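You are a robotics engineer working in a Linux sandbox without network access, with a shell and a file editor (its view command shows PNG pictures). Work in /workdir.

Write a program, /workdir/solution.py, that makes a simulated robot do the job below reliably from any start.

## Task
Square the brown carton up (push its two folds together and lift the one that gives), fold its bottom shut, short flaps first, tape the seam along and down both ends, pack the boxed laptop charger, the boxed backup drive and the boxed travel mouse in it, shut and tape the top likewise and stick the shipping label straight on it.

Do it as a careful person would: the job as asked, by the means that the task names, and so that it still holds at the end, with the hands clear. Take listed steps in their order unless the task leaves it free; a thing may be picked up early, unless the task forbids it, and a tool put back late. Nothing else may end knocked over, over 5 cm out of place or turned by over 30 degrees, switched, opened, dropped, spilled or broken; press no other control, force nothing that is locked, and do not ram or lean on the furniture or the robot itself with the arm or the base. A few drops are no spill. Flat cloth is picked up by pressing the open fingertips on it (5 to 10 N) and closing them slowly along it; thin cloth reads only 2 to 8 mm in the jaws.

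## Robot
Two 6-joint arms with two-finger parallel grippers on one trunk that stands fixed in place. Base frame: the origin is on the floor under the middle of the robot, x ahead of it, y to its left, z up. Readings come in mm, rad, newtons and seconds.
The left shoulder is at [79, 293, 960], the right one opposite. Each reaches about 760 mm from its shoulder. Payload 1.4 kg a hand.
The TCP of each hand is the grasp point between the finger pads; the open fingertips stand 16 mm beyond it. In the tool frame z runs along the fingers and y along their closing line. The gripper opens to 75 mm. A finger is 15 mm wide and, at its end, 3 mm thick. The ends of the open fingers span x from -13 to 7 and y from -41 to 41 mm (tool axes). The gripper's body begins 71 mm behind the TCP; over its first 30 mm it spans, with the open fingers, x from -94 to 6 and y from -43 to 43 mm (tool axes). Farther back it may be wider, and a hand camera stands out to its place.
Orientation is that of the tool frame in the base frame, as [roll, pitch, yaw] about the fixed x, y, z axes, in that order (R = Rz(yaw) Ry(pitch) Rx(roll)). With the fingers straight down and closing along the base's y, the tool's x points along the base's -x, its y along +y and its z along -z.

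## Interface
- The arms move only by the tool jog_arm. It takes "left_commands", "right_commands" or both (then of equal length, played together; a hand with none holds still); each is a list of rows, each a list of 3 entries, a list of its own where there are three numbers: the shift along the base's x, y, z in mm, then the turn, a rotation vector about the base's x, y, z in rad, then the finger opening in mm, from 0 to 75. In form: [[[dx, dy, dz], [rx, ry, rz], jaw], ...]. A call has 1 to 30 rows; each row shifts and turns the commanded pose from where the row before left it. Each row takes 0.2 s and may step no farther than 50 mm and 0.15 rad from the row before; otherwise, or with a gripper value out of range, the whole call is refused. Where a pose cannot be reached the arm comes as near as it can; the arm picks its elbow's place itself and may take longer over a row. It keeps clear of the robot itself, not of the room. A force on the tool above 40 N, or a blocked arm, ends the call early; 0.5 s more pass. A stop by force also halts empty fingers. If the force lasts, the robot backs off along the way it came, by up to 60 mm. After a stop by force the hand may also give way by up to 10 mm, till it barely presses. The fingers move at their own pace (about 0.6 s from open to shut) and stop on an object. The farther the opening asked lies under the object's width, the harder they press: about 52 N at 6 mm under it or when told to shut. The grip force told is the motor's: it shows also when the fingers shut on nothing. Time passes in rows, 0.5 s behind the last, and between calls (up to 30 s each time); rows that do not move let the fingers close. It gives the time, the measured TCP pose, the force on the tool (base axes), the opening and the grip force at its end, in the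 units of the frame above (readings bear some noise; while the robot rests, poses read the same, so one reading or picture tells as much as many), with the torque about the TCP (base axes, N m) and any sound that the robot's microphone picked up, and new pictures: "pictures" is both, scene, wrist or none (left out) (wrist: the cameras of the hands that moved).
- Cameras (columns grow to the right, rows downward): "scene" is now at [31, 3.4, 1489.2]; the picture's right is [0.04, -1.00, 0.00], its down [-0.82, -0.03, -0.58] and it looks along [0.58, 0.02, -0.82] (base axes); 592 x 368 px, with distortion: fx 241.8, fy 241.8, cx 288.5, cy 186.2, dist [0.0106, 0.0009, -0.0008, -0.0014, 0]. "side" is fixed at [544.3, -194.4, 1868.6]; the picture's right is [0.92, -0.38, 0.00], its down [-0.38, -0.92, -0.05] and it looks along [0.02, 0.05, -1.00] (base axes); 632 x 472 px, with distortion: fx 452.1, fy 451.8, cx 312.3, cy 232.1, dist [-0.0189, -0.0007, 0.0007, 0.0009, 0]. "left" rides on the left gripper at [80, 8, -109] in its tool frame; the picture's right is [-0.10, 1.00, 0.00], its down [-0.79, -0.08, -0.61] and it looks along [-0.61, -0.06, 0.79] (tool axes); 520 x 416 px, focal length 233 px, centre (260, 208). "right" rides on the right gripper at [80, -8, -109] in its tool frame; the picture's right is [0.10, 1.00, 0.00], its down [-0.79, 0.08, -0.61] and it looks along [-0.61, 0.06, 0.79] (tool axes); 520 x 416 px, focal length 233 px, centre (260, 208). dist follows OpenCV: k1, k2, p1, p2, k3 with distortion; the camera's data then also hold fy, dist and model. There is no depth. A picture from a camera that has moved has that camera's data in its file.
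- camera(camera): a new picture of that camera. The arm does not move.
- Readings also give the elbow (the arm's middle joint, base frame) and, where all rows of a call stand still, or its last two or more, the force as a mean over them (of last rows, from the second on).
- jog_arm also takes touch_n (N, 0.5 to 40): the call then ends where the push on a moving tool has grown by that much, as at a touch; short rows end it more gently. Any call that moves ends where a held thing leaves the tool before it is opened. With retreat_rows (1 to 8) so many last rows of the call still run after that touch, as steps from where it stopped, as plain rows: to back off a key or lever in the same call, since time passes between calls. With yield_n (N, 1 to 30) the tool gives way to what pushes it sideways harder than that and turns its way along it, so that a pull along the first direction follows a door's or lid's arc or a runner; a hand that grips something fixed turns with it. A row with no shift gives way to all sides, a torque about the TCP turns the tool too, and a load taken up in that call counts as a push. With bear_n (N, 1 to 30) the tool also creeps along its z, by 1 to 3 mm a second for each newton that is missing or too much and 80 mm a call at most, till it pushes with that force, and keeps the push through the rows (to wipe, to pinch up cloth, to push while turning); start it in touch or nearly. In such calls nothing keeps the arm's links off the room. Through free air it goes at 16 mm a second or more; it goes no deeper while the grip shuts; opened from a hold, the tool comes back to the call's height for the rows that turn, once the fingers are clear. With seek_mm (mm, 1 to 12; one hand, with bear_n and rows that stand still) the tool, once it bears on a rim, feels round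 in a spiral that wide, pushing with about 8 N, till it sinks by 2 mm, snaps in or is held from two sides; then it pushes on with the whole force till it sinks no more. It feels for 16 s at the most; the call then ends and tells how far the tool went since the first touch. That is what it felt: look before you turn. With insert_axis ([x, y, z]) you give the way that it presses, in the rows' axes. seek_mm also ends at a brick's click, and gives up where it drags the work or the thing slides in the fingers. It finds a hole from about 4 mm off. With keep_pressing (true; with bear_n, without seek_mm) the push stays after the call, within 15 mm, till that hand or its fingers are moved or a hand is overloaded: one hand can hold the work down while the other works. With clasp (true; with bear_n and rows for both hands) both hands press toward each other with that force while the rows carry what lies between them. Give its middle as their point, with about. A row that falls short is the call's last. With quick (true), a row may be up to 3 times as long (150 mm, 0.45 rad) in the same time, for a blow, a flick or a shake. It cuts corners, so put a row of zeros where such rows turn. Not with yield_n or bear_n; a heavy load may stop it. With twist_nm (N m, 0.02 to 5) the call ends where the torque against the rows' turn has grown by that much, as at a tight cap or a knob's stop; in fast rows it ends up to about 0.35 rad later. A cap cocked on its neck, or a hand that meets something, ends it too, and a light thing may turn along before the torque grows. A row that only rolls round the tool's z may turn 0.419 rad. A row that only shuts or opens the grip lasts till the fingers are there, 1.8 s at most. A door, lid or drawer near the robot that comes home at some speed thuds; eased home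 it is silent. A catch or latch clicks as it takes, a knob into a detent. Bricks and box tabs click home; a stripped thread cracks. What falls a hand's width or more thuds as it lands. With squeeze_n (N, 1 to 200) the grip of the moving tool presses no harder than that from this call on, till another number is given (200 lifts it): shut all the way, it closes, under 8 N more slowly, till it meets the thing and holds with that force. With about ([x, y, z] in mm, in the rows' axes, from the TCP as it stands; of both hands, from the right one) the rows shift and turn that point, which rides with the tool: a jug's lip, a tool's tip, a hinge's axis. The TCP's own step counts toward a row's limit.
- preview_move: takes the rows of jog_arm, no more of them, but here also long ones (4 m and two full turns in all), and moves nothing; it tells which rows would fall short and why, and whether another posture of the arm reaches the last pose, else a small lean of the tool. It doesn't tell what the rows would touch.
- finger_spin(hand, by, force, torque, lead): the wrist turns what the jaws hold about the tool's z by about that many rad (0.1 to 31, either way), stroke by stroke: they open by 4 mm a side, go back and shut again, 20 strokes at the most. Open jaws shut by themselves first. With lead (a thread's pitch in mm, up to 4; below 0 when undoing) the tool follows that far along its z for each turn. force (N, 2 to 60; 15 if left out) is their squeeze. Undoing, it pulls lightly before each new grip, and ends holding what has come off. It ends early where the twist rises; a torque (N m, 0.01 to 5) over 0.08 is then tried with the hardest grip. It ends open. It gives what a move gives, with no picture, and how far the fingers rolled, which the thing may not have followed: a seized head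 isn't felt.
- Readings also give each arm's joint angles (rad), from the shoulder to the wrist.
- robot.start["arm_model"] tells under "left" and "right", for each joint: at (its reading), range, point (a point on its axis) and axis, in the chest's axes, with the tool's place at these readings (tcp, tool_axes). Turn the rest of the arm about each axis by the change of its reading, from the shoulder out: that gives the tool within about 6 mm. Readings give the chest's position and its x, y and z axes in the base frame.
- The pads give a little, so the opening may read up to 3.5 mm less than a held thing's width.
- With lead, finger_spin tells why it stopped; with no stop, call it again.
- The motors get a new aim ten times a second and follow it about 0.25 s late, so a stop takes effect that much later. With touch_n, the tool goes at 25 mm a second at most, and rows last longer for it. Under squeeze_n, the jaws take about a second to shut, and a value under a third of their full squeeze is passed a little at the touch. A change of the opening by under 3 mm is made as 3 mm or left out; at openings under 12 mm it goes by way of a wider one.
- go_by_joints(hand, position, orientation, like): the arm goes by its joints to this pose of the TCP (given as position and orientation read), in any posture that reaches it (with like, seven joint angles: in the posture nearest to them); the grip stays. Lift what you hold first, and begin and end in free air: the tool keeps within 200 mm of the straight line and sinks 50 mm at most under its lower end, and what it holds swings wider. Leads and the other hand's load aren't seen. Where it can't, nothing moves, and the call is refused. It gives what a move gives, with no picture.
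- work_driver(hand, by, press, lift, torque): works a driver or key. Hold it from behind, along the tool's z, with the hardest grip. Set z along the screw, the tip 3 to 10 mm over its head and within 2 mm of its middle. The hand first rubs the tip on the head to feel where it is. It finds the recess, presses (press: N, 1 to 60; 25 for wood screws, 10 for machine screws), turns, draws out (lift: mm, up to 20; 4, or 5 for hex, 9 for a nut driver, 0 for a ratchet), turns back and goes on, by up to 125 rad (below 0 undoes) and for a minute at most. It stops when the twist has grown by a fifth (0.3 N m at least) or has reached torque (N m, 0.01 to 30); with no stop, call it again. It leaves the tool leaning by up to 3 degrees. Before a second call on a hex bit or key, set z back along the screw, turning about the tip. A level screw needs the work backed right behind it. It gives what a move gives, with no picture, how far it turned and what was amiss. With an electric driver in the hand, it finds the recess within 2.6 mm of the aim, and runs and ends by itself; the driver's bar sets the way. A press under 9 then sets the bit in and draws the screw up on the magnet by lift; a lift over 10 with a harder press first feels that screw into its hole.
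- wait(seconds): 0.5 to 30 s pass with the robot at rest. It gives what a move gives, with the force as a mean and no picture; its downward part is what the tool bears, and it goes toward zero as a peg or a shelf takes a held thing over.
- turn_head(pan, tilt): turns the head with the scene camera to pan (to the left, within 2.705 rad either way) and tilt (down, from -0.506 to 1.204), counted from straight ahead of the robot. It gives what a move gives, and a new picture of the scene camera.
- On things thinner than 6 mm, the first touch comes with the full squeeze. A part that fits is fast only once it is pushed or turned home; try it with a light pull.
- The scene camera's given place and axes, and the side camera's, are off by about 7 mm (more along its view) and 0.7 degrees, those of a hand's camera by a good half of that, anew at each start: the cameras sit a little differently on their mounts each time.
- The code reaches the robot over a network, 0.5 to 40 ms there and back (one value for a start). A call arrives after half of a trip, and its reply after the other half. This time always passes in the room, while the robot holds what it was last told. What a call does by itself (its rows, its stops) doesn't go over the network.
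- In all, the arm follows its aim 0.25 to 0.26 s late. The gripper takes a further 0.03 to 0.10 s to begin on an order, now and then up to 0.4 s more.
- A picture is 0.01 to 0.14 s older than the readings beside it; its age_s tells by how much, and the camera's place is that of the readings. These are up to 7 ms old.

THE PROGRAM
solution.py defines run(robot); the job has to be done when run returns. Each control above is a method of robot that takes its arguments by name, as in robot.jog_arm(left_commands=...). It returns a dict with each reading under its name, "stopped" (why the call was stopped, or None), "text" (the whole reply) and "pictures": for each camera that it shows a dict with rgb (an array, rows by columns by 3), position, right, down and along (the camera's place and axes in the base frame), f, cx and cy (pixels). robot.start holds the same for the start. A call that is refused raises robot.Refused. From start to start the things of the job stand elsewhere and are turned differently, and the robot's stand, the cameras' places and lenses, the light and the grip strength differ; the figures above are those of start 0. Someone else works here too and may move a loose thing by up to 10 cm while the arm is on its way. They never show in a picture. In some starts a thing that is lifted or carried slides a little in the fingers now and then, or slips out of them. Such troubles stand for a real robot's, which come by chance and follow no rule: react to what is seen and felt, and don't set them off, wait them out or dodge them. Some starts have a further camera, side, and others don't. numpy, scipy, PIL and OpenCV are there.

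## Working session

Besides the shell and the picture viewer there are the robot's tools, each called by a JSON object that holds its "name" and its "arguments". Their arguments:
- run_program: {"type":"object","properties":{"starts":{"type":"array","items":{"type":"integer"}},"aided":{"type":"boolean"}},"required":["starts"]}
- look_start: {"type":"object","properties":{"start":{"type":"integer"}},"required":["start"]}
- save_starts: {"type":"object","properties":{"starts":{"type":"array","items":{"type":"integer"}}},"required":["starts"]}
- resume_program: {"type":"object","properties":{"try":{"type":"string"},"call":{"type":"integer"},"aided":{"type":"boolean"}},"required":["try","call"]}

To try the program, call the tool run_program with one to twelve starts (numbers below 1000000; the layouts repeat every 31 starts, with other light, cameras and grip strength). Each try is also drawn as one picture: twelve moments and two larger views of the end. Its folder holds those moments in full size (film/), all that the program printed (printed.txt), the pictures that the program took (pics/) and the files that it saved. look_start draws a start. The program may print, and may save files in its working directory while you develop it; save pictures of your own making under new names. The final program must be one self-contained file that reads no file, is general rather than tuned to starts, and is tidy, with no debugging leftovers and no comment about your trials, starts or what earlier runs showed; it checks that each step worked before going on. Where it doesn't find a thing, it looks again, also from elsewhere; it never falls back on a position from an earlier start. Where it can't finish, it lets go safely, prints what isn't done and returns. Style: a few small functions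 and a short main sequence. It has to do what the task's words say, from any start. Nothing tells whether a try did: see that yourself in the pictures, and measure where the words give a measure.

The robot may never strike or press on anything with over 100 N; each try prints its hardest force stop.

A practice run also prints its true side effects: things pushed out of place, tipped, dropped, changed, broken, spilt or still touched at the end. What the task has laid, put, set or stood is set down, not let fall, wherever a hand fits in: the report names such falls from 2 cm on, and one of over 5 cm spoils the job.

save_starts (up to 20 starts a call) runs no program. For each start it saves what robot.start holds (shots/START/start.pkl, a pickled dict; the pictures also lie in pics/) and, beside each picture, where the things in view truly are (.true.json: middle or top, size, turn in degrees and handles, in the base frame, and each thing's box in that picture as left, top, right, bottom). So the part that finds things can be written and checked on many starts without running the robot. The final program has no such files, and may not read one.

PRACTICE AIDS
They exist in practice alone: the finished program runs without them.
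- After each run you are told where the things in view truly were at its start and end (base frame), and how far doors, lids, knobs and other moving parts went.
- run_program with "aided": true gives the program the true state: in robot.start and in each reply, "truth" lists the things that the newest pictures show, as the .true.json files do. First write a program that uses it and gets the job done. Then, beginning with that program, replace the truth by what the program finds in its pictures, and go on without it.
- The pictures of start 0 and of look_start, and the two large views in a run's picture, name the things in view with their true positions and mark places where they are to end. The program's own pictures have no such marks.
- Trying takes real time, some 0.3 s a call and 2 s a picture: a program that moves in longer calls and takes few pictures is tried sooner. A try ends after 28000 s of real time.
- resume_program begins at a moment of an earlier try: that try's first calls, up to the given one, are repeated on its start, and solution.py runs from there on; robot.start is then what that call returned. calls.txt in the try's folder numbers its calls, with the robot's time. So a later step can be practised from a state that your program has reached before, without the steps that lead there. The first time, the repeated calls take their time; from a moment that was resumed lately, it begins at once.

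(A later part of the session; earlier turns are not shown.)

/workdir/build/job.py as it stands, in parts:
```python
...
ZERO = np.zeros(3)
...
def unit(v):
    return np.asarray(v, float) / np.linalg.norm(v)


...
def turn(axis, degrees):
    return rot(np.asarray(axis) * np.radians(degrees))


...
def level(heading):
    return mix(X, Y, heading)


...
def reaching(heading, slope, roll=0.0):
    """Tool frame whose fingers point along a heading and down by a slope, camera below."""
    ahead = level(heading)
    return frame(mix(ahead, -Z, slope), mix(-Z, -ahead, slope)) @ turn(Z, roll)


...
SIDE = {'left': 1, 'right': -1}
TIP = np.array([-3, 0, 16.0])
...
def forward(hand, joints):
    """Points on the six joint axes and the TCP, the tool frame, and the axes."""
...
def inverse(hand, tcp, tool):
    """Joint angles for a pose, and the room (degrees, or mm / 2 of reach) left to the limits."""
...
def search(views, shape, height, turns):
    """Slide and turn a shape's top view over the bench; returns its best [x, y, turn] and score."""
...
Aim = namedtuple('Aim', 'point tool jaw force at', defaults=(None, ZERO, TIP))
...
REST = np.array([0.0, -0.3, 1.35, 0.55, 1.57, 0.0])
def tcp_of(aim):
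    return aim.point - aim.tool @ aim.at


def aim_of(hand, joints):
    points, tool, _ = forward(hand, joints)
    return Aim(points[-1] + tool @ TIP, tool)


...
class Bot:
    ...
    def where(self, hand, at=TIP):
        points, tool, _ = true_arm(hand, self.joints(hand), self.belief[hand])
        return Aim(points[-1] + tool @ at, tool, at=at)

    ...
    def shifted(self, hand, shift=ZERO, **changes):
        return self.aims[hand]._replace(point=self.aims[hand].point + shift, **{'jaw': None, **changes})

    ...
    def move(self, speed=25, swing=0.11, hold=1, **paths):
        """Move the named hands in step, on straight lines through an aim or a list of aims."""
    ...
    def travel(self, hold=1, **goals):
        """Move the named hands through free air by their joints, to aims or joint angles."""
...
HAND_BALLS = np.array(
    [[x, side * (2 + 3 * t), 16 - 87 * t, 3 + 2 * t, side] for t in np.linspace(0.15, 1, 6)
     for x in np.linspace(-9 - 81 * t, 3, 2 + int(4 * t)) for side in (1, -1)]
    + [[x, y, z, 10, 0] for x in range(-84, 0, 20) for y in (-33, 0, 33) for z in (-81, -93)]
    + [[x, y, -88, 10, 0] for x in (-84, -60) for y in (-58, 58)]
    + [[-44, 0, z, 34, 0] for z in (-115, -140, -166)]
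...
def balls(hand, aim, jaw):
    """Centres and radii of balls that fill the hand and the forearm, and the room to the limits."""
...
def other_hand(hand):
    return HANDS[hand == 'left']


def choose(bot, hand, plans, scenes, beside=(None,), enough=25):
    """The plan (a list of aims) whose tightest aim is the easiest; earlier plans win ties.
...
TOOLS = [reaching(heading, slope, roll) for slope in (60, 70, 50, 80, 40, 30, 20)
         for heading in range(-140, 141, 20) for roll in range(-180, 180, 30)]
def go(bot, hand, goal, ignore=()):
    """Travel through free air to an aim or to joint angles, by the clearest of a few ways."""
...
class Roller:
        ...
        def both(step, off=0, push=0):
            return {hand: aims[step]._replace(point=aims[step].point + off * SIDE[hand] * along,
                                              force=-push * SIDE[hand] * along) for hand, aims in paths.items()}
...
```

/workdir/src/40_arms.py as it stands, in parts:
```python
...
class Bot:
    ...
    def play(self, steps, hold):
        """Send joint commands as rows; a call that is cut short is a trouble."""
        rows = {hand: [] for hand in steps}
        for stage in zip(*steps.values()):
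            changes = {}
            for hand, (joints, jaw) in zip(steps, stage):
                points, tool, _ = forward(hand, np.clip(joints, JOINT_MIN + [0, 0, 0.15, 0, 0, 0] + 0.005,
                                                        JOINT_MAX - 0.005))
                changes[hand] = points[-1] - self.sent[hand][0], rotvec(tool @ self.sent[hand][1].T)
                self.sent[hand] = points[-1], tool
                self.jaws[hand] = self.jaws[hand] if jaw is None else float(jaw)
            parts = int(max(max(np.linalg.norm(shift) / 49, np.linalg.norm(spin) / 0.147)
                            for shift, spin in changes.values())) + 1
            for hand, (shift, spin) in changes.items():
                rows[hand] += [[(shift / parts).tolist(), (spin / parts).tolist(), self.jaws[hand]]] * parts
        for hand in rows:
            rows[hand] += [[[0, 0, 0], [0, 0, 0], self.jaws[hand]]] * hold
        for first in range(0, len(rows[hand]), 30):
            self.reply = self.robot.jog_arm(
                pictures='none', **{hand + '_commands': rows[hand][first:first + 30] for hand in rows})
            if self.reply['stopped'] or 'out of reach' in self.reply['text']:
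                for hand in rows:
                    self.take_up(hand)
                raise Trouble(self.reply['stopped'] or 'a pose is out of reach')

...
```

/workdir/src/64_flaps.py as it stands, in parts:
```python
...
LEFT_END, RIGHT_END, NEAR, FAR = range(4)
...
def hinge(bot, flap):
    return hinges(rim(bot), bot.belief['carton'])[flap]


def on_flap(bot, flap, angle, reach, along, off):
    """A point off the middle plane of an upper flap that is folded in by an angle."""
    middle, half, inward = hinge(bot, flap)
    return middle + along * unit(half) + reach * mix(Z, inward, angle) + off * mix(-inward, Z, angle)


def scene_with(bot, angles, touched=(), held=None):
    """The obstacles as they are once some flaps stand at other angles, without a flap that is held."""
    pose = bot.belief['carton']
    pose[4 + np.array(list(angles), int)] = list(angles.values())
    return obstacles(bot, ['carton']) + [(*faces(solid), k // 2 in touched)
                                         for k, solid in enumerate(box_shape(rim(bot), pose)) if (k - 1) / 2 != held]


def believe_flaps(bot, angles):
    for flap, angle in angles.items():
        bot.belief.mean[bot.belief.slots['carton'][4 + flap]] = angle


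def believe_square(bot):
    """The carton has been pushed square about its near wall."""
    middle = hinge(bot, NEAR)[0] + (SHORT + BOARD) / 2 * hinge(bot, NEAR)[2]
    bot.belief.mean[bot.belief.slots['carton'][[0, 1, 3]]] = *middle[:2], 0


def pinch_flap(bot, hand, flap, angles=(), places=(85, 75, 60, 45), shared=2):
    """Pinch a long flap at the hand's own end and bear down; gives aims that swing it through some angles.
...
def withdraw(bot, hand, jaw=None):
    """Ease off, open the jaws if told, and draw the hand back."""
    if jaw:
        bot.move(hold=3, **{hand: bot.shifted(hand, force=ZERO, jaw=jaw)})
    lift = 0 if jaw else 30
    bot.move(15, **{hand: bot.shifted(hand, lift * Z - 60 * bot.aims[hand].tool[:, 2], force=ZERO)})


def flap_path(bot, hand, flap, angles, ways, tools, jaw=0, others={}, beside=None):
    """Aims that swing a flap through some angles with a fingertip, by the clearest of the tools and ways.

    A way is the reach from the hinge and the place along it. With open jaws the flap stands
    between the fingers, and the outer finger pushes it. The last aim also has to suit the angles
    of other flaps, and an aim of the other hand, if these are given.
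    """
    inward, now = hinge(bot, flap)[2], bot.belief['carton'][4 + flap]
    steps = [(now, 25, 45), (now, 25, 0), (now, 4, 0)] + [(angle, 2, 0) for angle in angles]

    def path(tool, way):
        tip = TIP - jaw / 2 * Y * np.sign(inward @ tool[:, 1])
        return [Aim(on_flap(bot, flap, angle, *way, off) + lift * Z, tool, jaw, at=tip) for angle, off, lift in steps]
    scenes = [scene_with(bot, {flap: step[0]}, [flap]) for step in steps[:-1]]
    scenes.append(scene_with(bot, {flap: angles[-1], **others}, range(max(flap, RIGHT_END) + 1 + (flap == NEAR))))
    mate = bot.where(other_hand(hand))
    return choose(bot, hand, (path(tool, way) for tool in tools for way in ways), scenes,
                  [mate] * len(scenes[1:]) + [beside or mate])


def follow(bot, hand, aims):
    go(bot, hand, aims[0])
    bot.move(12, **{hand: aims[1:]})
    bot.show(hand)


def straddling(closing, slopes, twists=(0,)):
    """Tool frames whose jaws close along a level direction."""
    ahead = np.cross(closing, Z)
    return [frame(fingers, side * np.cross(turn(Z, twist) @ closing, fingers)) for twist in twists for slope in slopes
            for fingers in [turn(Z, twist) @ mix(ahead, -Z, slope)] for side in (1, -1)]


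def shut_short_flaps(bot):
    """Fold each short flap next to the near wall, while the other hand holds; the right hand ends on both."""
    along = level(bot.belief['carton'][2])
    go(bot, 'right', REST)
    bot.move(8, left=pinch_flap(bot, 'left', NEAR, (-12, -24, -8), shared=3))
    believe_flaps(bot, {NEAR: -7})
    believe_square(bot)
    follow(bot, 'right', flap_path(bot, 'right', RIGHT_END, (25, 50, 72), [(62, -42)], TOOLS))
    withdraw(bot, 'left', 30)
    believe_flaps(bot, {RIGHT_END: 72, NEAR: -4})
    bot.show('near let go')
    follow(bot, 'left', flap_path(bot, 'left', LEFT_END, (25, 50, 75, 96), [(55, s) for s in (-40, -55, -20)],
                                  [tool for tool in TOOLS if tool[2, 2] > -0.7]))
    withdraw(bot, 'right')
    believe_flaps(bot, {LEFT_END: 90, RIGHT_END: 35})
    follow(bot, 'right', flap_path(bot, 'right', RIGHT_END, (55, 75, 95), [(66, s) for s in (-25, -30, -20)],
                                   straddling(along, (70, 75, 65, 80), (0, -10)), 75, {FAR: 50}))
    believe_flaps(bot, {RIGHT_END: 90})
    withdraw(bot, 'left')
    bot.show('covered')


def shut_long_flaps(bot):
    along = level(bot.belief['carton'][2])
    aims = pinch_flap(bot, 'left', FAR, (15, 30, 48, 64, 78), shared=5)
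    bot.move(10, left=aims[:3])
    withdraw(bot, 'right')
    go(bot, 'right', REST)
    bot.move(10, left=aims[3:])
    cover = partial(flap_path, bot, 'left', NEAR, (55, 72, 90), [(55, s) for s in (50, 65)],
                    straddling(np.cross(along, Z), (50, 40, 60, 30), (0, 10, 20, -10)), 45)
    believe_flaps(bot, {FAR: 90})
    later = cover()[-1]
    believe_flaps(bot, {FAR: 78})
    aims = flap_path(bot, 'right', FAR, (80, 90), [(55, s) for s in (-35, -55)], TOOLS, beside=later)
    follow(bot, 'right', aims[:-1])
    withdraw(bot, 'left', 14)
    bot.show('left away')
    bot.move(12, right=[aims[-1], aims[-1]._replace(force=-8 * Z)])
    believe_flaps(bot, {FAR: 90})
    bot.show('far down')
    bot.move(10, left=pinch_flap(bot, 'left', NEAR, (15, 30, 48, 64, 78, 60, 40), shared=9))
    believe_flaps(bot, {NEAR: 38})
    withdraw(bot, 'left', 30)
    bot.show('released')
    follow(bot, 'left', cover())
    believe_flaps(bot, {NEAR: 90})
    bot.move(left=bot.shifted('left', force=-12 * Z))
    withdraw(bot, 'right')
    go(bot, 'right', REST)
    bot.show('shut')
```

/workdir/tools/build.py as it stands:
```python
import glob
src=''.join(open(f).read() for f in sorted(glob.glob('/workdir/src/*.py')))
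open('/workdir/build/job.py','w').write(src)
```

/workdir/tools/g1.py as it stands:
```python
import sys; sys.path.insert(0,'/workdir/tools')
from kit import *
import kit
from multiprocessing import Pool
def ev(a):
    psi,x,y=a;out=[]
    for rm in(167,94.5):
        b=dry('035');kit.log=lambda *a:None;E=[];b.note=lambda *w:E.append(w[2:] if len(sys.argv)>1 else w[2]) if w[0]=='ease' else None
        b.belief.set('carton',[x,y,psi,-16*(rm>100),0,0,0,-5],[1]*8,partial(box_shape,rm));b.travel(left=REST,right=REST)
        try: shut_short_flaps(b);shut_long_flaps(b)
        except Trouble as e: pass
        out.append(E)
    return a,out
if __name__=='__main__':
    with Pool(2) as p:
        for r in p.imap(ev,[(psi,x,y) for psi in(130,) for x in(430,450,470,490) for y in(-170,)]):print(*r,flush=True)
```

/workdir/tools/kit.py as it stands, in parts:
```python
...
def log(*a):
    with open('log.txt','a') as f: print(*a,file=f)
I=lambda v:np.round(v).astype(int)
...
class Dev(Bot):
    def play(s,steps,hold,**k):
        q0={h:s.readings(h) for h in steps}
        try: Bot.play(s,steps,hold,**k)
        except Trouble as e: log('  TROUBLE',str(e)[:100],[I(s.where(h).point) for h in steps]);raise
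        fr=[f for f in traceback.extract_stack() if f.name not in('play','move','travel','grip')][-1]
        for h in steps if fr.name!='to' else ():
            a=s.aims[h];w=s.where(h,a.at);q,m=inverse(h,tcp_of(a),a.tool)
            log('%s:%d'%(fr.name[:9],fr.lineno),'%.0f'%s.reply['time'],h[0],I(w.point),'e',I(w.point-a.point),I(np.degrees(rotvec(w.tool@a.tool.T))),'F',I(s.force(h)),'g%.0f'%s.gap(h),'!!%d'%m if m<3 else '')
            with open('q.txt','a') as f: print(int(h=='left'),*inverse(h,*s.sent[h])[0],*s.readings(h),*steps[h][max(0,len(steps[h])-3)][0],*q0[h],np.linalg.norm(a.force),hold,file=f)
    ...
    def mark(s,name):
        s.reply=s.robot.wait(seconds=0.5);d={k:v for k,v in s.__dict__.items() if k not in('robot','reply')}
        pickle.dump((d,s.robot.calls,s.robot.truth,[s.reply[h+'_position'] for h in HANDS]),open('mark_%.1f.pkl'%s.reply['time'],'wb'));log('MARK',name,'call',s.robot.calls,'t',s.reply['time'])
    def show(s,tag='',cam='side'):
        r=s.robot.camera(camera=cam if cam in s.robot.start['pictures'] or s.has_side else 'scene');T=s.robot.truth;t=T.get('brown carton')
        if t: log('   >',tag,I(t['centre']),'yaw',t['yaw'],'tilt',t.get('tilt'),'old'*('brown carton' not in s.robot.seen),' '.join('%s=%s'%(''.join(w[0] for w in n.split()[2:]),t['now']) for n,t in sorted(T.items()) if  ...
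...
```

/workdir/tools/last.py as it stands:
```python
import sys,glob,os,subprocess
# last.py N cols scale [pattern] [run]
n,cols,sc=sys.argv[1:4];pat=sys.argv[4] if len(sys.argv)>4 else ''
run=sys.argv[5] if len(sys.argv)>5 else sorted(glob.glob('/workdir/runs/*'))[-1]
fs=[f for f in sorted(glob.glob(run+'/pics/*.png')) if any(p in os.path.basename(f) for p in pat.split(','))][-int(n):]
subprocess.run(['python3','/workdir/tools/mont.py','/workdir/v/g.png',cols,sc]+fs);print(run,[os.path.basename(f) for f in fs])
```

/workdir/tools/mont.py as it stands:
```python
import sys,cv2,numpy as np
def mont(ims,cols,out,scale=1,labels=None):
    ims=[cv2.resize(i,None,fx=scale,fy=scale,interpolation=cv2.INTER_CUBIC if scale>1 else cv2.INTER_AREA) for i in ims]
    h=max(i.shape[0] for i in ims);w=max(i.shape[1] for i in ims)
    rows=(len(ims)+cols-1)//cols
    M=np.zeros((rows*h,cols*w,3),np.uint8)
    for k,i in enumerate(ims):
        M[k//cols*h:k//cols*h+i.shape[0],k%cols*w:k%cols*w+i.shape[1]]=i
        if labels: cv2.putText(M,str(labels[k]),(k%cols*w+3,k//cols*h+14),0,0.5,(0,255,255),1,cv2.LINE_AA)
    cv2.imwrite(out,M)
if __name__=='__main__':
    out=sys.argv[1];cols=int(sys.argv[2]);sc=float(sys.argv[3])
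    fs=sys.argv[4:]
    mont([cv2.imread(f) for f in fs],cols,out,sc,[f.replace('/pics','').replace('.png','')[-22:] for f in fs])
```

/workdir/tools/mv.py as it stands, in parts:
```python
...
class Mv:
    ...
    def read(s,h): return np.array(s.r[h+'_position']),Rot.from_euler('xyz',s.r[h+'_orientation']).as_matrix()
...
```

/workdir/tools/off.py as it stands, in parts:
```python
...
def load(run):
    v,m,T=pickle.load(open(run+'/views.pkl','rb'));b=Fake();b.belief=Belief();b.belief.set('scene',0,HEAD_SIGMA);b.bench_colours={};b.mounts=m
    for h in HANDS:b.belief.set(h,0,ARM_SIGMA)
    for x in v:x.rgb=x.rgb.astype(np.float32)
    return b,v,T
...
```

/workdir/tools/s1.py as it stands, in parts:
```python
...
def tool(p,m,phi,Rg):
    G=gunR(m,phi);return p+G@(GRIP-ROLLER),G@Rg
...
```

View /workdir/v/g.png

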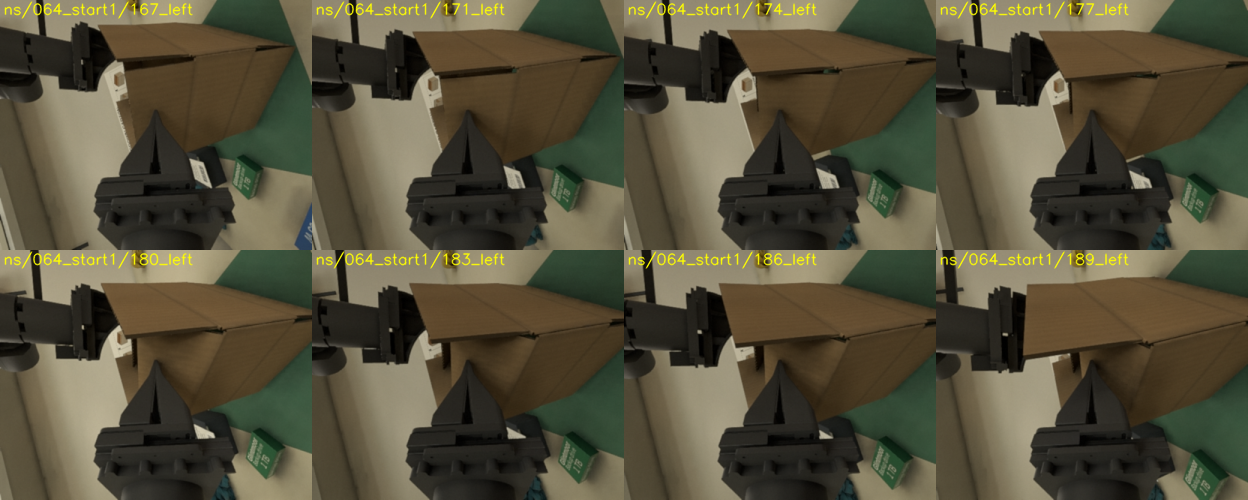

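```bash
cd /workdir && python3 - <<'EOF'
p='src/64_flaps.py';s=open(p).read()
a=s.index('def flap_path');b=s.index('def follow')
s=s[:a]+'''def flap_path(bot, hand, flap, angles, ways, tools, jaw=0, others={}, beside=None):
    """Aims that swing a flap through some angles with a fingertip, by the clearest of the tools and ways.

    A way is the reach from the hinge and the place along it, for all angles or for each. With open
    jaws the flap stands between the fingers, and the outer finger pushes it. The last aim also has
    to suit the angles of other flaps, and an aim of the other hand, if these are given.
    """
    inward, now = hinge(bot, flap)[2], bot.belief['carton'][4 + flap]
    steps = [(now, 0, 30, 45 if jaw else 10), (now, 0, 25, 0), (now, 0, 4, 0)]
    steps += [(angle, k, 2, 0) for k, angle in enumerate(angles)]

    def path(tool, way):
        tip = TIP - jaw / 2 * Y * np.sign(inward @ tool[:, 1])
        reach, place, _ = np.broadcast_arrays(*way, angles)
        return [Aim(on_flap(bot, flap, angle, reach[k], place[k], off) + lift * Z, tool, jaw, at=tip)
                for angle, k, off, lift in steps]
    scenes = [scene_with(bot, {flap: step[0]}, [flap]) for step in steps[:-1]]
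    scenes.append(scene_with(bot, {flap: angles[-1], **others}, range(max(flap, RIGHT_END) + 1 + (flap == NEAR))))
    mate = bot.where(other_hand(hand))
    return choose(bot, hand, (path(tool, way) for tool in tools for way in ways), scenes,
                  [mate] * len(scenes[1:]) + [beside or mate], 20)


'''+s[b:]
a=s.index('def shut_short_flaps');b=s.index('def shut_long_flaps')
s=s[:a]+'''def shut_short_flaps(bot):
    """Fold the short flaps, each while the other hand holds the carton; the right hand ends on both."""
    along = level(bot.belief['carton'][2])
    go(bot, 'right', REST)
    bot.move(8, left=pinch_flap(bot, 'left', NEAR, (-12, -20, -8), shared=3))
    believe_flaps(bot, {NEAR: -5})
    believe_square(bot)
    follow(bot, 'right', flap_path(bot, 'right', RIGHT_END, (25, 45, 68, 88, 88),
                                   [((60, 60, 58, 50, 22), (-45, -40, -15, place, place)) for place in (-5, 10)], TOOLS))
    bot.move(right=bot.shifted('right', force=-8 * Z))
    bot.show('pressed')
    withdraw(bot, 'left', 30)
    believe_flaps(bot, {RIGHT_END: 88, NEAR: -2})
    bot.show('near let go')
    follow(bot, 'left', flap_path(bot, 'left', LEFT_END, (25, 50, 75, 92, 92), [((58, 58, 55, 50, 25), s) for s in (-10, -25)],
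                                  [tool for tool in TOOLS if tool[2, 2] > -0.8]))
    bot.move(left=bot.shifted('left', force=-7 * Z))
    bot.show('pressed')
    withdraw(bot, 'right')
    believe_flaps(bot, {LEFT_END: 90, RIGHT_END: 45})
    follow(bot, 'right', flap_path(bot, 'right', RIGHT_END, (60, 78, 95), [(66, s) for s in (-25, -30, -20)],
                                   straddling(along, (70, 75, 65, 80), (0, -10)), 75, {FAR: 50}))
    believe_flaps(bot, {RIGHT_END: 90})
    withdraw(bot, 'left')
    bot.show('covered')


'''+s[b:]
open(p,'w').write(s)
EOF
python3 tools/build.py; OMP_NUM_THREADS=1 python3 tools/g1.py 1
cat > solution.py <<'EOF'
import sys; sys.path.insert(0,'/workdir/tools')
from kit import *
@guard
def run(b):
    shut_short_flaps(b);b.mark('shorts')
    shut_long_flaps(b);b.mark('shut')
EOF
```

```text
(130, 430, -170) [[(14, (-50, 40, 0)), (10, (80, 60, 0)), (20, (-40, 50, -90)), (7, (40, 70, 0)), (3, (-52, 20, -5)), (15, (-40, 40, 0)), (20, (80, 70, 90)), (3, (-49, 30, 2)), (20, (-50, 50, 0))], [(14, (-50, 60, 0)), (10, (80, 60, 30)), (20, (-40, 50, -90)), (7, (40, 70, 0)), (3, (-52, 20, -5)), (15, (-40, 40, 0)), (20, (-80, 70, 0)), (3, (-49, 30, 2)), (18, (-50, 40, 0))]]
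(130, 450, -170) [[(14, (-50, 40, 0)), (8, (60, 80, -30)), (20, (-40, 50, -90)), (7, (40, 70, 0)), (3, (-52, 20, -5)), (15, (-40, 40, 0)), (18, (60, 70, 90)), (3, (-49, 30, 2)), (18, (-50, 40, 0))], [(14, (-50, 60, 0)), (10, (80, 60, 30)), (20, (-40, 50, -90)), (7, (40, 70, 0)), (3, (-52, 20, -5)), (15, (-40, 40, 0)), (20, (-60, 70, -90)), (3, (-49, 30, 2)), (2, (-50, 30, 0))]]
(130, 470, -170) [[(14, (-50, 40, 0)), (8, (60, 70, -30)), (20, (-40, 50, -90)), (7, (40, 70, 0)), (3, (-52, 20, -5)), (15, (-40, 40, 0)), (18, (60, 70, 90)), (3, (-49, 30, 2)), (18, (-50, 40, 0))], [(14, (-50, 40, 0)), (11, (100, 80, 0)), (20, (-40, 50, -90)), (7, (40, 70, 0)), (3, (-52, 20, -5)), (15, (-40, 40, 0)), (20, (-60, 70, 30)), (3, (-49, 30, 2)), (18, (-50, 40, 0))]]
(130, 490, -170) [[(14, (-50, 40, 0)), (8, (60, 70, -30)), (20, (-40, 50, -90)), (7, (40, 70, 0)), (3, (-52, 20, -5)), (15, (-40, 40, 0)), (17, (80, 60, -30)), (3, (-49, 30, 2)), (20, (-50, 50, 0))], [(14, (-50, 40, 0)), (10, (80, 60, 0)), (20, (-40, 50, -90)), (7, (40, 70, 0)), (3, (-52, 20, -5)), (15, (-40, 40, 0)), (20, (-60, 70, 30)), (3, (-49, 30, 2)), (18, (-50, 40, 0))]]
```

{"name": "resume_program", "arguments": {"try": "063_start1", "call": 119, "aided": true}}

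```text
start 1: the program ran to its end; ended at 313 s after 31 calls; force stops 0; side effects: carton left bottom is still touched; carton right bottom is still touched; picture: runs/065_start1/film.png
truly, at the start (base frame, mm): brown carton middle [450.0, -115.0, 742.0], turned -90.0 degrees; boxed laptop charger middle [350.0, 186.0, 757.0], turned 62.0 degrees; brown carton inside top [410.0, -115.0, 818.0], turned -90.0 degrees; boxed backup drive middle [489.0, 132.0, 752.0], turned -122.0 degrees; boxed travel mouse middle [402.0, 323.0, 758.0], turned 32.0 degrees; shipping label middle [614.0, 120.0, 815.0], turned -90.0 degrees; brown carton left bottom flap middle [370.0, -85.0, 748.0], turned to 0.0 degrees (shut 90.0, open 0.0); brown carton front bottom flap middle [366.0, -115.0, 742.0], turned to 0.0 degrees (shut 90.0, open 0.0); brown carton left wall middle [450.0, -85.0, 748.0], turned to 2.0 degrees (shut 90.0, open 0.0); brown carton back bottom flap middle [366.0, -265.0, 751.0], turned to 0.0 degrees (shut 90.0, open 0.0); brown carton back wall middle [450.0, -265.0, 751.0], turned to 178.0 degrees (shut 90.0, open 0.0); brown carton left top flap middle [530.0, -85.0, 748.0], turned to 0.0 degrees (shut 90.0, open 0.0); brown carton front top flap middle [534.0, -115.0, 742.0], turned to 0.0 degrees (shut 90.0, open 0.0); brown carton back top flap middle [534.0, -265.0, 751.0], turned to 0.0 degrees (shut 90.0, open 0.0); label feeder middle [640.0, 120.0, 777.0], turned -90.0 degrees
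truly, at the end (base frame, mm): brown carton middle [299.0, -53.0, 861.0], turned -66.0 degrees; boxed laptop charger middle [350.0, 186.0, 757.0], turned 62.0 degrees; brown carton inside top [369.0, -22.0, 901.0], turned -66.0 degrees; boxed backup drive middle [489.0, 132.0, 752.0], turned -122.0 degrees; boxed travel mouse middle [402.0, 323.0, 758.0], turned 32.0 degrees; shipping label middle [614.0, 120.0, 815.0], turned -90.0 degrees; brown carton back bottom flap middle [449.0, -2.0, 945.0], turned to -6.3 degrees (shut 90.0, open 0.0); brown carton right bottom flap middle [411.0, -116.0, 940.0], turned to 17.1 degrees (shut 90.0, open 0.0); brown carton right wall middle [415.0, -126.0, 861.0], turned to 84.3 degrees (shut 90.0, open 0.0); brown carton back wall middle [445.0, -4.0, 861.0], turned to 95.7 degrees (shut 90.0, open 0.0); brown carton left bottom flap middle [336.0, 46.0, 933.0], turned to 39.4 degrees (shut 90.0, open 0.0); brown carton front bottom flap middle [298.0, -53.0, 945.0], turned to -1.5 degrees (shut 90.0, open 0.0); brown carton right top flap middle [415.0, -126.0, 782.0], turned to 0.2 degrees (shut 90.0, open 0.0); brown carton left wall middle [329.0, 69.0, 861.0], turned to 84.3 degrees (shut 90.0, open 0.0); brown carton back top flap middle [444.0, -4.0, 778.0], turned to 1.4 degrees (shut 90.0, open 0.0); brown carton front top flap middle [299.0, -53.0, 778.0], turned to -0.7 degrees (shut 90.0, open 0.0)
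truly, parts that move: brown carton left bottom flap turns from 90 (shut) to 0 (open) degrees: 0 at the start, 0 to 69.9 on the way, 39.4 at the end; brown carton front bottom flap turns from 90 (shut) to 0 (open) degrees: 0 at the start, -8.3 to 0 on the way, -1.5 at the end; brown carton left wall turns from 90 (shut) to 0 (open) degrees: 2 at the start, 2 to 105 on the way, 84.3 at the end; brown carton back bottom flap turns from 90 (shut) to 0 (open) degrees: 0 at the start, -6.3 to 0 on the way, -6.3 at the end; brown carton back wall turns from 90 (shut) to 0 (open) degrees: 178 at the start, 75 to 178 on the way, 95.7 at the end; brown carton left top flap turns from 90 (shut) to 0 (open) degrees: 0 at the start, 0 to 0 on the way, -0 at the end; brown carton front top flap turns from 90 (shut) to 0 (open) degrees: 0 at the start, -3.2 to 1.5 on the way, -0.7 at the end; brown carton back top flap turns from 90 (shut) to 0 (open) degrees: 0 at the start, -0.2 to 2.7 on the way, 1.4 at the end
```

```bash
cd /workdir && tools/lg 200 150 | grep -vE '^go'
```

```text
 # ease left 14 (-49, 40, 1)
pinch_fla:1071 262 l [346 -171 964] e [-3 2 -1] [1 0 0] F [-1 2 1] g30 
pinch_fla:1072 264 l [347 -170 965] e [-1 3 0] [1 0 0] F [0 0 2] g2 
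pinch_fla:1074 265 l [346 -170 965] e [-2 3 0] [0 0 0] F [-1 1 6] g2 
shut_shor:1126 267 l [342 -176 964] e [-1 2 -1] [1 0 0] F [-1 0 8] g2 
 # ease right 12 (60, 80, -30)
follow:1111 279 r [493 -224 908] e [6 0 2] [0 -2 0] F [-1 -2 3] g0 
 > right [378 -204 861] yaw -49 tilt 90 bbf=-4.2 fbf=-8.3 lw=104.4 rbf=35.3 
shut_shor:1131 280 r [493 -224 906] e [6 1 0] [0 -2 0] F [2 -1 7] g0 
 > pressed [378 -205 861] yaw -49 tilt 90 bbf=-4.2 fbf=-8.3 lw=105 rbf=35.5 
withdraw:1081 282 l [342 -175 962] e [-1 3 -2] [1 0 0] F [0 1 0] g30 
withdraw:1083 283 l [310 -148 1001] e [2 -2 -1] [0 0 -1] F [2 -2 0] g30 
 > near let go [341 -185 861] yaw -49 tilt 90 bbf=-4.2 lw=93.1 rbf=29.1 
 # ease left 20 (-40, 50, -90)
follow:1111 293 l [385 -135 946] e [20 -24 42] [-6 -8 -1] F [1 -3 13] g0 
 > left [340 -185 861] yaw -49 tilt 90 bbf=-4.2 lbf=13 lw=93.2 rbf=29.7 
shut_shor:1138 294 l [383 -129 941] e [19 -18 37] [-4 -8 -2] F [2 -3 19] g0 
 > pressed [340 -185 862] yaw -50 tilt 90 bbf=-4.2 lbf=12.2 lw=93.4 rbf=29.9 
withdraw:1083 296 r [499 -230 997] e [17 3 2] [1 -4 0] F [-2 -1 -2] g0 !!1
 # ease right 7 (41, 70, 0)
follow:1111 302 r [444 -210 900] e [0 -6 1] [-1 0 1] F [1 -3 1] g74 
 > right [282 -100 866] yaw -49 tilt 88 bbf=-4.2 lbf=69.9 lw=86.9 rbf=17 
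withdraw:1083 304 l [335 -86 979] e [0 0 -1] [0 0 -1] F [0 1 -1] g0 
 > covered [279 -92 862] yaw -51 tilt 88 bbf=-4.2 lbf=38.7 lw=84.2 rbf=17.1 
MARK shorts call 146 t 305.1
 # ease left 3 (-51, 20, -4)
pinch_fla:1071 311 l [437 -38 965] e [-5 1 0] [1 1 0] F [-1 2 1] g30 
pinch_fla:1072 313 l [437 -38 964] e [-5 2 -1] [1 1 0] F [-1 1 2] g0 
FAILED Trouble('the flap is not in the fingers') [('run', 6), ('shut_long_flaps', 1151), ('pinch_flap', 1073)]
 > [299 -53 861] yaw -66 tilt 90 bbf=-6.3 lbf=39.4 lw=84.3 rbf=17.1 
```

```bash
cd /workdir && python3 - <<'EOF'
p='src/64_flaps.py';s=open(p).read()
s=s.replace("tools, jaw=0, others={}, beside=None):","tools, jaw=0, others={}, beside=None, rising=0):")
s=s.replace("to suit the angles of other flaps, and an aim of the other hand, if these are given.\n","to suit the angles of other flaps, and an aim of the other hand, if these are given. The fingers\n    get steeper by rising as the flap goes down.\n")
s=s.replace('''        return [Aim(on_flap(bot, flap, angle, reach[k], place[k], off) + lift * Z, tool, jaw, at=tip)
''','''        upright = unit(np.cross(Z, tool[:, 2]))
        return [Aim(on_flap(bot, flap, angle, reach[k], place[k], off) + lift * Z,
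                    turn(upright, rising * np.clip(angle / 70, 0, 1)) @ tool, jaw, at=tip)
''')
s=s.replace('''(25, 45, 68, 88, 88),
                                   [((60, 60, 58, 50, 22), (-45, -40, -15, place, place)) for place in (-5, 10)], TOOLS))''','''(25, 48, 72, 88, 88),
                                   [((60, 60, 58, 50, 22), (-57, -57, -55, -35, -25))],
                                   [reaching(heading, slope, roll) for slope in (60, 55, 65, 50) for heading in range(20, 101, 10)
                                    for roll in range(-90, 91, 15)], rising=25))''')
open(p,'w').write(s)
EOF
python3 tools/build.py; OMP_NUM_THREADS=1 python3 tools/g1.py 1 | cut -c1-100
```

```text
(130, 430, -170) [[(14, (-50, 40, 0)), (9, (80, 65, 0)), (20, (-40, 50, -90)), (7, (40, 70, 0)), (3,
(130, 450, -170) [[(14, (-50, 40, 0)), (8, (70, 65, 15)), (20, (-40, 50, -90)), (7, (40, 70, 0)), (3
(130, 470, -170) [[(14, (-50, 40, 0)), (8, (70, 65, 15)), (20, (-40, 50, -90)), (7, (40, 70, 0)), (3
(130, 490, -170) [[(14, (-50, 40, 0)), (7, (50, 65, -30)), (20, (-40, 50, -90)), (7, (40, 70, 0)), (
```

{"name": "resume_program", "arguments": {"try": "063_start1", "call": 119, "aided": true}}

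```text
start 1: the program ran to its end; ended at 279 s after 13 calls; force stops 0; side effects: carton right bottom is still touched; carton front bottom is still touched; picture: runs/066_start1/film.png
truly, at the start (base frame, mm): brown carton middle [450.0, -115.0, 742.0], turned -90.0 degrees; boxed laptop charger middle [350.0, 186.0, 757.0], turned 62.0 degrees; brown carton inside top [410.0, -115.0, 818.0], turned -90.0 degrees; boxed backup drive middle [489.0, 132.0, 752.0], turned -122.0 degrees; boxed travel mouse middle [402.0, 323.0, 758.0], turned 32.0 degrees; shipping label middle [614.0, 120.0, 815.0], turned -90.0 degrees; brown carton left bottom flap middle [370.0, -85.0, 748.0], turned to 0.0 degrees (shut 90.0, open 0.0); brown carton front bottom flap middle [366.0, -115.0, 742.0], turned to 0.0 degrees (shut 90.0, open 0.0); brown carton left wall middle [450.0, -85.0, 748.0], turned to 2.0 degrees (shut 90.0, open 0.0); brown carton back bottom flap middle [366.0, -265.0, 751.0], turned to 0.0 degrees (shut 90.0, open 0.0); brown carton back wall middle [450.0, -265.0, 751.0], turned to 178.0 degrees (shut 90.0, open 0.0); brown carton left top flap middle [530.0, -85.0, 748.0], turned to 0.0 degrees (shut 90.0, open 0.0); brown carton front top flap middle [534.0, -115.0, 742.0], turned to 0.0 degrees (shut 90.0, open 0.0); brown carton back top flap middle [534.0, -265.0, 751.0], turned to 0.0 degrees (shut 90.0, open 0.0); label feeder middle [640.0, 120.0, 777.0], turned -90.0 degrees
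truly, at the end (base frame, mm): brown carton middle [387.0, -203.0, 861.0], turned -48.0 degrees; boxed laptop charger middle [350.0, 186.0, 757.0], turned 62.0 degrees; brown carton inside top [444.0, -152.0, 901.0], turned -48.0 degrees; boxed backup drive middle [489.0, 132.0, 752.0], turned -122.0 degrees; boxed travel mouse middle [402.0, 323.0, 758.0], turned 32.0 degrees; shipping label middle [614.0, 120.0, 815.0], turned -90.0 degrees; brown carton right bottom flap middle [493.0, -205.0, 903.0], turned to 89.6 degrees (shut 90.0, open 0.0); brown carton front bottom flap middle [386.0, -203.0, 945.0], turned to -1.2 degrees (shut 90.0, open 0.0); brown carton right wall middle [517.0, -234.0, 861.0], turned to 87.4 degrees (shut 90.0, open 0.0); brown carton left bottom flap middle [376.0, -74.0, 941.0], turned to 0.0 degrees (shut 90.0, open 0.0); brown carton left wall middle [376.0, -74.0, 861.0], turned to 87.4 degrees (shut 90.0, open 0.0); brown carton back bottom flap middle [509.0, -104.0, 945.0], turned to -5.5 degrees (shut 90.0, open 0.0); brown carton back wall middle [506.0, -106.0, 861.0], turned to 92.6 degrees (shut 90.0, open 0.0); brown carton right top flap middle [517.0, -235.0, 782.0], turned to 0.2 degrees (shut 90.0, open 0.0); brown carton front top flap middle [386.0, -204.0, 778.0], turned to -1.6 degrees (shut 90.0, open 0.0); brown carton back top flap middle [505.0, -107.0, 778.0], turned to 1.1 degrees (shut 90.0, open 0.0)
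truly, parts that move: brown carton left bottom flap turns from 90 (shut) to 0 (open) degrees: 0 at the start, 0 to 0 on the way, 0 at the end; brown carton front bottom flap turns from 90 (shut) to 0 (open) degrees: 0 at the start, -8.6 to 0 on the way, -1.2 at the end; brown carton left wall turns from 90 (shut) to 0 (open) degrees: 2 at the start, 2 to 87.4 on the way, 87.4 at the end; brown carton back bottom flap turns from 90 (shut) to 0 (open) degrees: 0 at the start, -5.5 to 0 on the way, -5.5 at the end; brown carton back wall turns from 90 (shut) to 0 (open) degrees: 178 at the start, 92.6 to 178 on the way, 92.6 at the end; brown carton left top flap turns from 90 (shut) to 0 (open) degrees: 0 at the start, 0 to 0 on the way, -0 at the end; brown carton front top flap turns from 90 (shut) to 0 (open) degrees: 0 at the start, -2.6 to 1.5 on the way, -1.6 at the end; brown carton back top flap turns from 90 (shut) to 0 (open) degrees: 0 at the start, -0.2 to 1.1 on the way, 1.1 at the end
```

```bash
cd /workdir && tools/lg 200 150 | grep -vE '^go'
```

```text
 # ease left 14 (-49, 40, 1)
pinch_fla:1071 262 l [346 -170 964] e [-2 3 -1] [1 0 0] F [-1 2 1] g30 
pinch_fla:1072 264 l [345 -171 964] e [-3 2 -1] [1 0 0] F [-1 1 0] g2 
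pinch_fla:1074 265 l [348 -170 965] e [-1 3 0] [1 0 0] F [-1 0 8] g2 
shut_shor:1129 267 l [343 -177 964] e [1 1 0] [1 0 0] F [0 -1 5] g2 
 # ease right 8 (70, 65, -15)
follow:1114 276 r [454 -238 909] e [-18 0 4] [0 3 -1] F [-4 0 4] g0 
 > right [384 -203 861] yaw -49 tilt 90 bbf=-5.5 fbf=-8.6 ftf=-1.6 lw=86.9 rbf=80.3 
shut_shor:1136 277 r [455 -237 904] e [-18 0 -2] [0 4 -1] F [-3 1 7] g0 
 > pressed [384 -203 861] yaw -49 tilt 90 bbf=-5.5 fbf=-8.6 ftf=-1.6 lw=87.4 rbf=86.3 
 TROUBLE a pose is out of reach [array([352, -184, 953])]
FAILED Trouble('a pose is out of reach') [('run', 5), ('shut_short_flaps', 1138), ('withdraw', 1081)]
 > [387 -203 861] yaw -48 tilt 90 bbf=-5.5 ftf=-1.6 lw=87.4 rbf=89.6 
```

```bash
cd /workdir && tail -5 runs/066_start1/calls.txt | cut -c1-600; python3 tools/last.py 2 2 0.9 side; sed -i "s/except Trouble as e: log('  TROUBLE',str(e)\[:100\]/except Trouble as e: log('  TROUBLE',str(e)[:100],[l[:250] for l in s.reply['text'].split('\\\\n') if 'reach' in l]/" tools/kit.py; grep TROUBLE tools/kit.py
```

```text
128 275.9 s camera
129 277.2 s jog_arm
130 277.2 s camera
131 278.5 s jog_arm
132 278.5 s camera
/workdir/runs/066_start1 ['161_side.png', '163_side.png']
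        except Trouble as e: log('  TROUBLE',str(e)[:100],[l[:250] for l in s.reply['text'].split('\n') if 'reach' in l],[I(s.where(h).point) for h in steps]);raise
```

View /workdir/v/g.png

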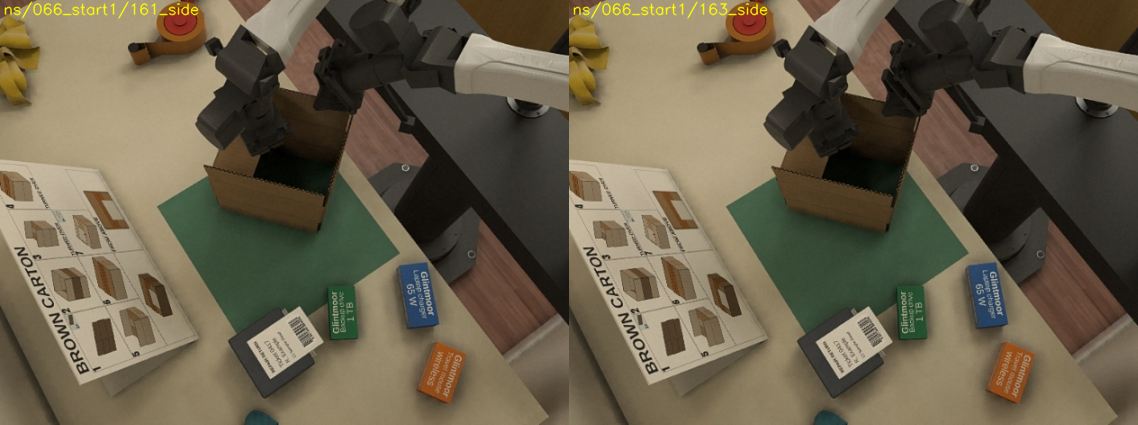

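```bash
cd /workdir && cat > /tmp/d.py <<'EOF'
import sys; sys.path.insert(0,'/workdir/tools')
from kit import *
Q=np.loadtxt('/workdir/runs/066_start1/q.txt')
l=[q for q in Q if q[0]==1][-1][1:7];r=[q for q in Q if q[0]==0][-1][1:7]
A=balls('left',aim_of('left',l),30);B=balls('right',aim_of('right',r),0)
D=cdist(A[0],B[0])-A[1][:,None]-B[1];i,j=np.unravel_index(D.argmin(),D.shape);n=len(HAND_BALLS)
print(D.min(),i-n,j-n,HAND_BALLS[i] if i<n else '',HAND_BALLS[j] if j<n else '',A[0][i],B[0][j],np.degrees(l),np.degrees(r))
print(np.sort(D.min(0))[:8])
P=forward('right',r)[0];print(I(P));print(I(forward('left',l)[0]))
EOF
python3 /tmp/d.py; grep -h "TROUBLE a pose" runs/*/log.txt | wc -l; grep -l "TROUBLE a pose" runs/*/log.txt
```

```text
43.34054891154085 -79 -10 [-48.7   3.5 -26.6   4.    1. ] [-60.  58. -88.  10.   0.] [ 366.1 -167.3 1003.3] [ 423.3 -169.  1007.2] [ 61.8  32.3  79.2  25.  102.9  -0.6] [ 14.7  40.   65.   78.   90.  -70.5]
[43.3 49.3 60.  62.2 63.5 66.1 66.1 67.3]
[[  60 -300  960]
 [  79 -295  960]
 [ 243 -252 1162]
 [ 487 -188 1157]
 [ 484 -189 1083]
 [ 482 -189 1048]
 [ 472 -235  918]]
[[  60  300  960]
 [  69  282  960]
 [ 136  158 1183]
 [ 254  -62 1149]
 [ 278 -107 1096]
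 [ 296 -124 1071]
 [ 349 -160  948]]
4
runs/052_start1/log.txt
runs/053_start1/log.txt
runs/060_start1/log.txt
runs/066_start1/log.txt
```

```bash
cd /workdir && cat > solution.py <<'EOF'
import sys; sys.path.insert(0,'/workdir/tools')
from kit import *
@guard
def run(b):
    b.travel(left=REST,right=REST)
    rng=np.random.default_rng(0);out=[]
    def rnd(h,p):
        while 1:
            t=reaching(rng.uniform(-20,100)*-SIDE[h],rng.uniform(20,85),rng.uniform(-120,120));a=Aim(p,t,rng.choice([0,30,75]))
            if inverse(h,tcp_of(a),t)[1]>10:return a
    for k in range(8):
        b.travel(left=REST)
        ra=rnd('right',np.array([400,-130,1030.]));b.travel(right=ra)
        for j in range(3):
            la=rnd('left',np.array([390,150,1030.]));b.travel(left=la)
            for n in range(4):
                d=unit([rng.uniform(-.35,.35),-1,rng.uniform(-.1,.45)])*10
                r=b.robot.preview_move(left_commands=[[d.tolist(),[0,0,0],float(la.jaw)]]*30)
                out.append((b.sent['left'],b.sent['right'],la.jaw,ra.jaw,d,r['text']))
    pickle.dump(out,open('pv.pkl','wb'));log(out[0][-1]);log(out[5][-1])
EOF
```

```text
(no output)
```

{"name": "resume_program", "arguments": {"try": "035_start1", "call": 97}}

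```text
start 1: the program ran to its end; ended at 358 s after 137 calls; force stops 0; side effects: none; picture: runs/067_start1/film.png
truly, at the start (base frame, mm): brown carton middle [450.0, -115.0, 742.0], turned -90.0 degrees; boxed laptop charger middle [350.0, 186.0, 757.0], turned 62.0 degrees; brown carton inside top [410.0, -115.0, 818.0], turned -90.0 degrees; boxed backup drive middle [489.0, 132.0, 752.0], turned -122.0 degrees; boxed travel mouse middle [402.0, 323.0, 758.0], turned 32.0 degrees; shipping label middle [614.0, 120.0, 815.0], turned -90.0 degrees; brown carton left bottom flap middle [370.0, -85.0, 748.0], turned to 0.0 degrees (shut 90.0, open 0.0); brown carton front bottom flap middle [366.0, -115.0, 742.0], turned to 0.0 degrees (shut 90.0, open 0.0); brown carton left wall middle [450.0, -85.0, 748.0], turned to 2.0 degrees (shut 90.0, open 0.0); brown carton back bottom flap middle [366.0, -265.0, 751.0], turned to 0.0 degrees (shut 90.0, open 0.0); brown carton back wall middle [450.0, -265.0, 751.0], turned to 178.0 degrees (shut 90.0, open 0.0); brown carton left top flap middle [530.0, -85.0, 748.0], turned to 0.0 degrees (shut 90.0, open 0.0); brown carton front top flap middle [534.0, -115.0, 742.0], turned to 0.0 degrees (shut 90.0, open 0.0); brown carton back top flap middle [534.0, -265.0, 751.0], turned to 0.0 degrees (shut 90.0, open 0.0); label feeder middle [640.0, 120.0, 777.0], turned -90.0 degrees
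truly, at the end (base frame, mm): brown carton middle [461.0, -113.0, 742.0], turned -91.0 degrees; boxed laptop charger middle [350.0, 186.0, 757.0], turned 62.0 degrees; brown carton inside top [421.0, -112.0, 818.0], turned -91.0 degrees; boxed backup drive middle [489.0, 132.0, 752.0], turned -122.0 degrees; boxed travel mouse middle [402.0, 323.0, 758.0], turned 32.0 degrees; shipping label middle [614.0, 120.0, 815.0], turned -90.0 degrees; brown carton back bottom flap middle [376.0, -140.0, 893.0], turned to 0.0 degrees (shut 90.0, open 0.0); brown carton back wall middle [460.0, -142.0, 893.0], turned to 101.1 degrees (shut 90.0, open 0.0); brown carton back top flap middle [544.0, -143.0, 893.0], turned to -0.8 degrees (shut 90.0, open 0.0); brown carton right bottom flap middle [378.0, -232.0, 817.0], turned to -0.0 degrees (shut 90.0, open 0.0); brown carton right wall middle [458.0, -234.0, 817.0], turned to 78.9 degrees (shut 90.0, open 0.0); brown carton left bottom flap middle [383.0, -19.0, 818.0], turned to 0.0 degrees (shut 90.0, open 0.0); brown carton left wall middle [463.0, -20.0, 818.0], turned to 78.9 degrees (shut 90.0, open 0.0); brown carton right top flap middle [538.0, -236.0, 817.0], turned to -0.0 degrees (shut 90.0, open 0.0); brown carton left top flap middle [543.0, -23.0, 818.0], turned to 1.2 degrees (shut 90.0, open 0.0); brown carton front bottom flap middle [377.0, -111.0, 742.0], turned to 0.0 degrees (shut 90.0, open 0.0)
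truly, parts that move: brown carton left bottom flap turns from 90 (shut) to 0 (open) degrees: 0 at the start, 0 to 0 on the way, 0 at the end; brown carton front bottom flap turns from 90 (shut) to 0 (open) degrees: 0 at the start, 0 to 0 on the way, 0 at the end; brown carton left wall turns from 90 (shut) to 0 (open) degrees: 2 at the start, 2 to 78.9 on the way, 78.9 at the end; brown carton back bottom flap turns from 90 (shut) to 0 (open) degrees: 0 at the start, 0 to 0 on the way, 0 at the end; brown carton back wall turns from 90 (shut) to 0 (open) degrees: 178 at the start, 101.1 to 178 on the way, 101.1 at the end; brown carton left top flap turns from 90 (shut) to 0 (open) degrees: 0 at the start, 0 to 1.2 on the way, 1.2 at the end; brown carton front top flap turns from 90 (shut) to 0 (open) degrees: 0 at the start, 0 to 0 on the way, 0 at the end; brown carton back top flap turns from 90 (shut) to 0 (open) degrees: 0 at the start, -0.8 to 0 on the way, -0.8 at the end
```

```bash
cd /workdir && grep -v '^run' runs/067_start1/log.txt | cut -c1-900 | head
```

```text
left hand would fall short: row 10, 11, 12, 13, 14, 15, 16, 17, 18, 19, 20, 21, 22, 23, 24, 25, 26, 27, 28, 29, 30 (row 10: joint 4 at its end (1 is at the shoulder); short by 11.0 mm and 0.0 rad; no clear posture reaches the last pose from here)
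left hand would fall short: row 21, 22, 23, 24, 25, 26, 27, 28, 29, 30 (row 21: the arm can't take that pose from this posture; short by 9.0 mm and 0.0 rad; no clear posture reaches the last pose from here; it does with the tool turned by [-0.227, -0.419, 0.227] rad about the base axes)
```

```bash
cd /workdir && cat > /tmp/d.py <<'EOF'
import sys,re; sys.path.insert(0,'/workdir/tools')
from kit import *
from collections import Counter
O=pickle.load(open('/workdir/runs/067_start1/pv.pkl','rb'));C=Counter();G=[]
for (lp,lt),(rp,rt),lj,rj,d,t in O:
    m=re.search(r'\(row (\d+): ([^;]*);',t)
    if not m: C['ok']+=1;k=31;why='ok'
    else: k=int(m[1]);why=m[2][:40];C[why]+=1
    A=balls('left',Aim(lp+d*(k-.5),lt,at=ZERO),lj);B=balls('right',Aim(rp,rt,at=ZERO),rj)
    D=cdist(A[0],B[0])-A[1][:,None]-B[1];i,j=np.unravel_index(D.argmin(),D.shape);n=len(HAND_BALLS)
    f=lambda i:I(HAND_BALLS[i,:3]).tolist() if i<n else 'arm%d'%(i-n)
    if A[2]>2:G.append((round(D.min()),why,f(i),f(j),lj,rj))
print(C)
for g in sorted(G,key=lambda g:-g[0])[:70]:print(*g)
EOF
python3 /tmp/d.py
```

```text
Counter({'joint 4 at its end (1 is at the shoulder': 53, 'ok': 25, "the arm can't take that pose from this p": 9, 'the arm would meet the other arm': 9})
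66 ok [3, 2, 3] [3, 4, -41] 75 75
44 ok [3, -3, -27] [-49, 3, -27] 75 75
38 ok [-84, -58, -88] arm4 0 75
31 the arm would meet the other arm [-84, 0, -93] [83, 0, -109] 30 0
30 ok [-21, 2, 3] [3, 5, -71] 0 75
25 ok [-84, -58, -88] [-84, 58, -88] 30 30
23 ok [-62, 4, -41] [-84, 58, -88] 75 0
18 ok [-35, 3, -12] [-4, 33, -81] 0 0
15 ok [-21, -2, 3] [-4, 33, -81] 30 30
14 ok [-62, -4, -41] [83, 0, -109] 0 75
3 ok [-21, -2, 3] [-84, 33, -81] 75 75
2 ok [-21, -2, 3] [-60, 58, -88] 75 75
1 ok [-21, -2, 3] [-4, 33, -93] 75 75
0 the arm would meet the other arm [-44, 0, -140] [83, 0, -109] 30 0
-2 ok [-35, -3, -12] [-4, 33, -81] 75 75
-4 ok [-16, -3, -12] [-71, 5, -71] 75 75
-4 ok [-4, -33, -81] [3, 4, -56] 75 75
-5 the arm would meet the other arm [-21, -2, 3] [-44, 0, -115] 75 75
-7 ok [-84, 33, -81] [-62, -4, -41] 0 0
-7 the arm would meet the other arm [-21, 2, 3] [-4, 33, -81] 0 0
-7 the arm would meet the other arm [-84, -33, -93] [3, 4, -56] 0 0
-7 ok [-16, -3, -12] [-60, 58, -88] 75 75
-9 ok [-84, 58, -88] [-76, 4, -56] 0 0
-10 ok [-64, 0, -93] [-84, 58, -88] 0 0
-10 the arm would meet the other arm [-84, -33, -93] [-17, 4, -56] 0 0
-10 ok [-4, -33, -81] [-84, 58, -88] 30 30
-11 the arm would meet the other arm [-60, -58, -88] [83, 0, -109] 0 0
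-11 the arm would meet the other arm [-84, -58, -88] [-4, 33, -81] 0 75
-15 the arm would meet the other arm [-4, -33, -93] [-4, 33, -93] 75 30
-18 ok [-60, -58, -88] [-44, 0, -115] 75 30
```

```bash
cd /workdir && cat > solution.py <<'EOF'
import sys; sys.path.insert(0,'/workdir/tools')
from kit import *
@guard
def run(b):
    shut_short_flaps(b);b.mark('shorts')
    shut_long_flaps(b);b.mark('shut')
EOF
sed -i "s/                raise Trouble(self.reply\['stopped'\] or 'a pose is out of reach')/                raise Trouble(self.reply['stopped'] or 'a pose is out of reach')/" src/40_arms.py
sed -i "s/\[l\[:250\] for l in s.reply\['text'\].split('\\\\n') if 'reach' in l\]/[l[:400] for l in s.reply['text'].split('\\\\n') if 'reach' in l]/" tools/kit.py; python3 tools/build.py
```

```text
(no output)
```

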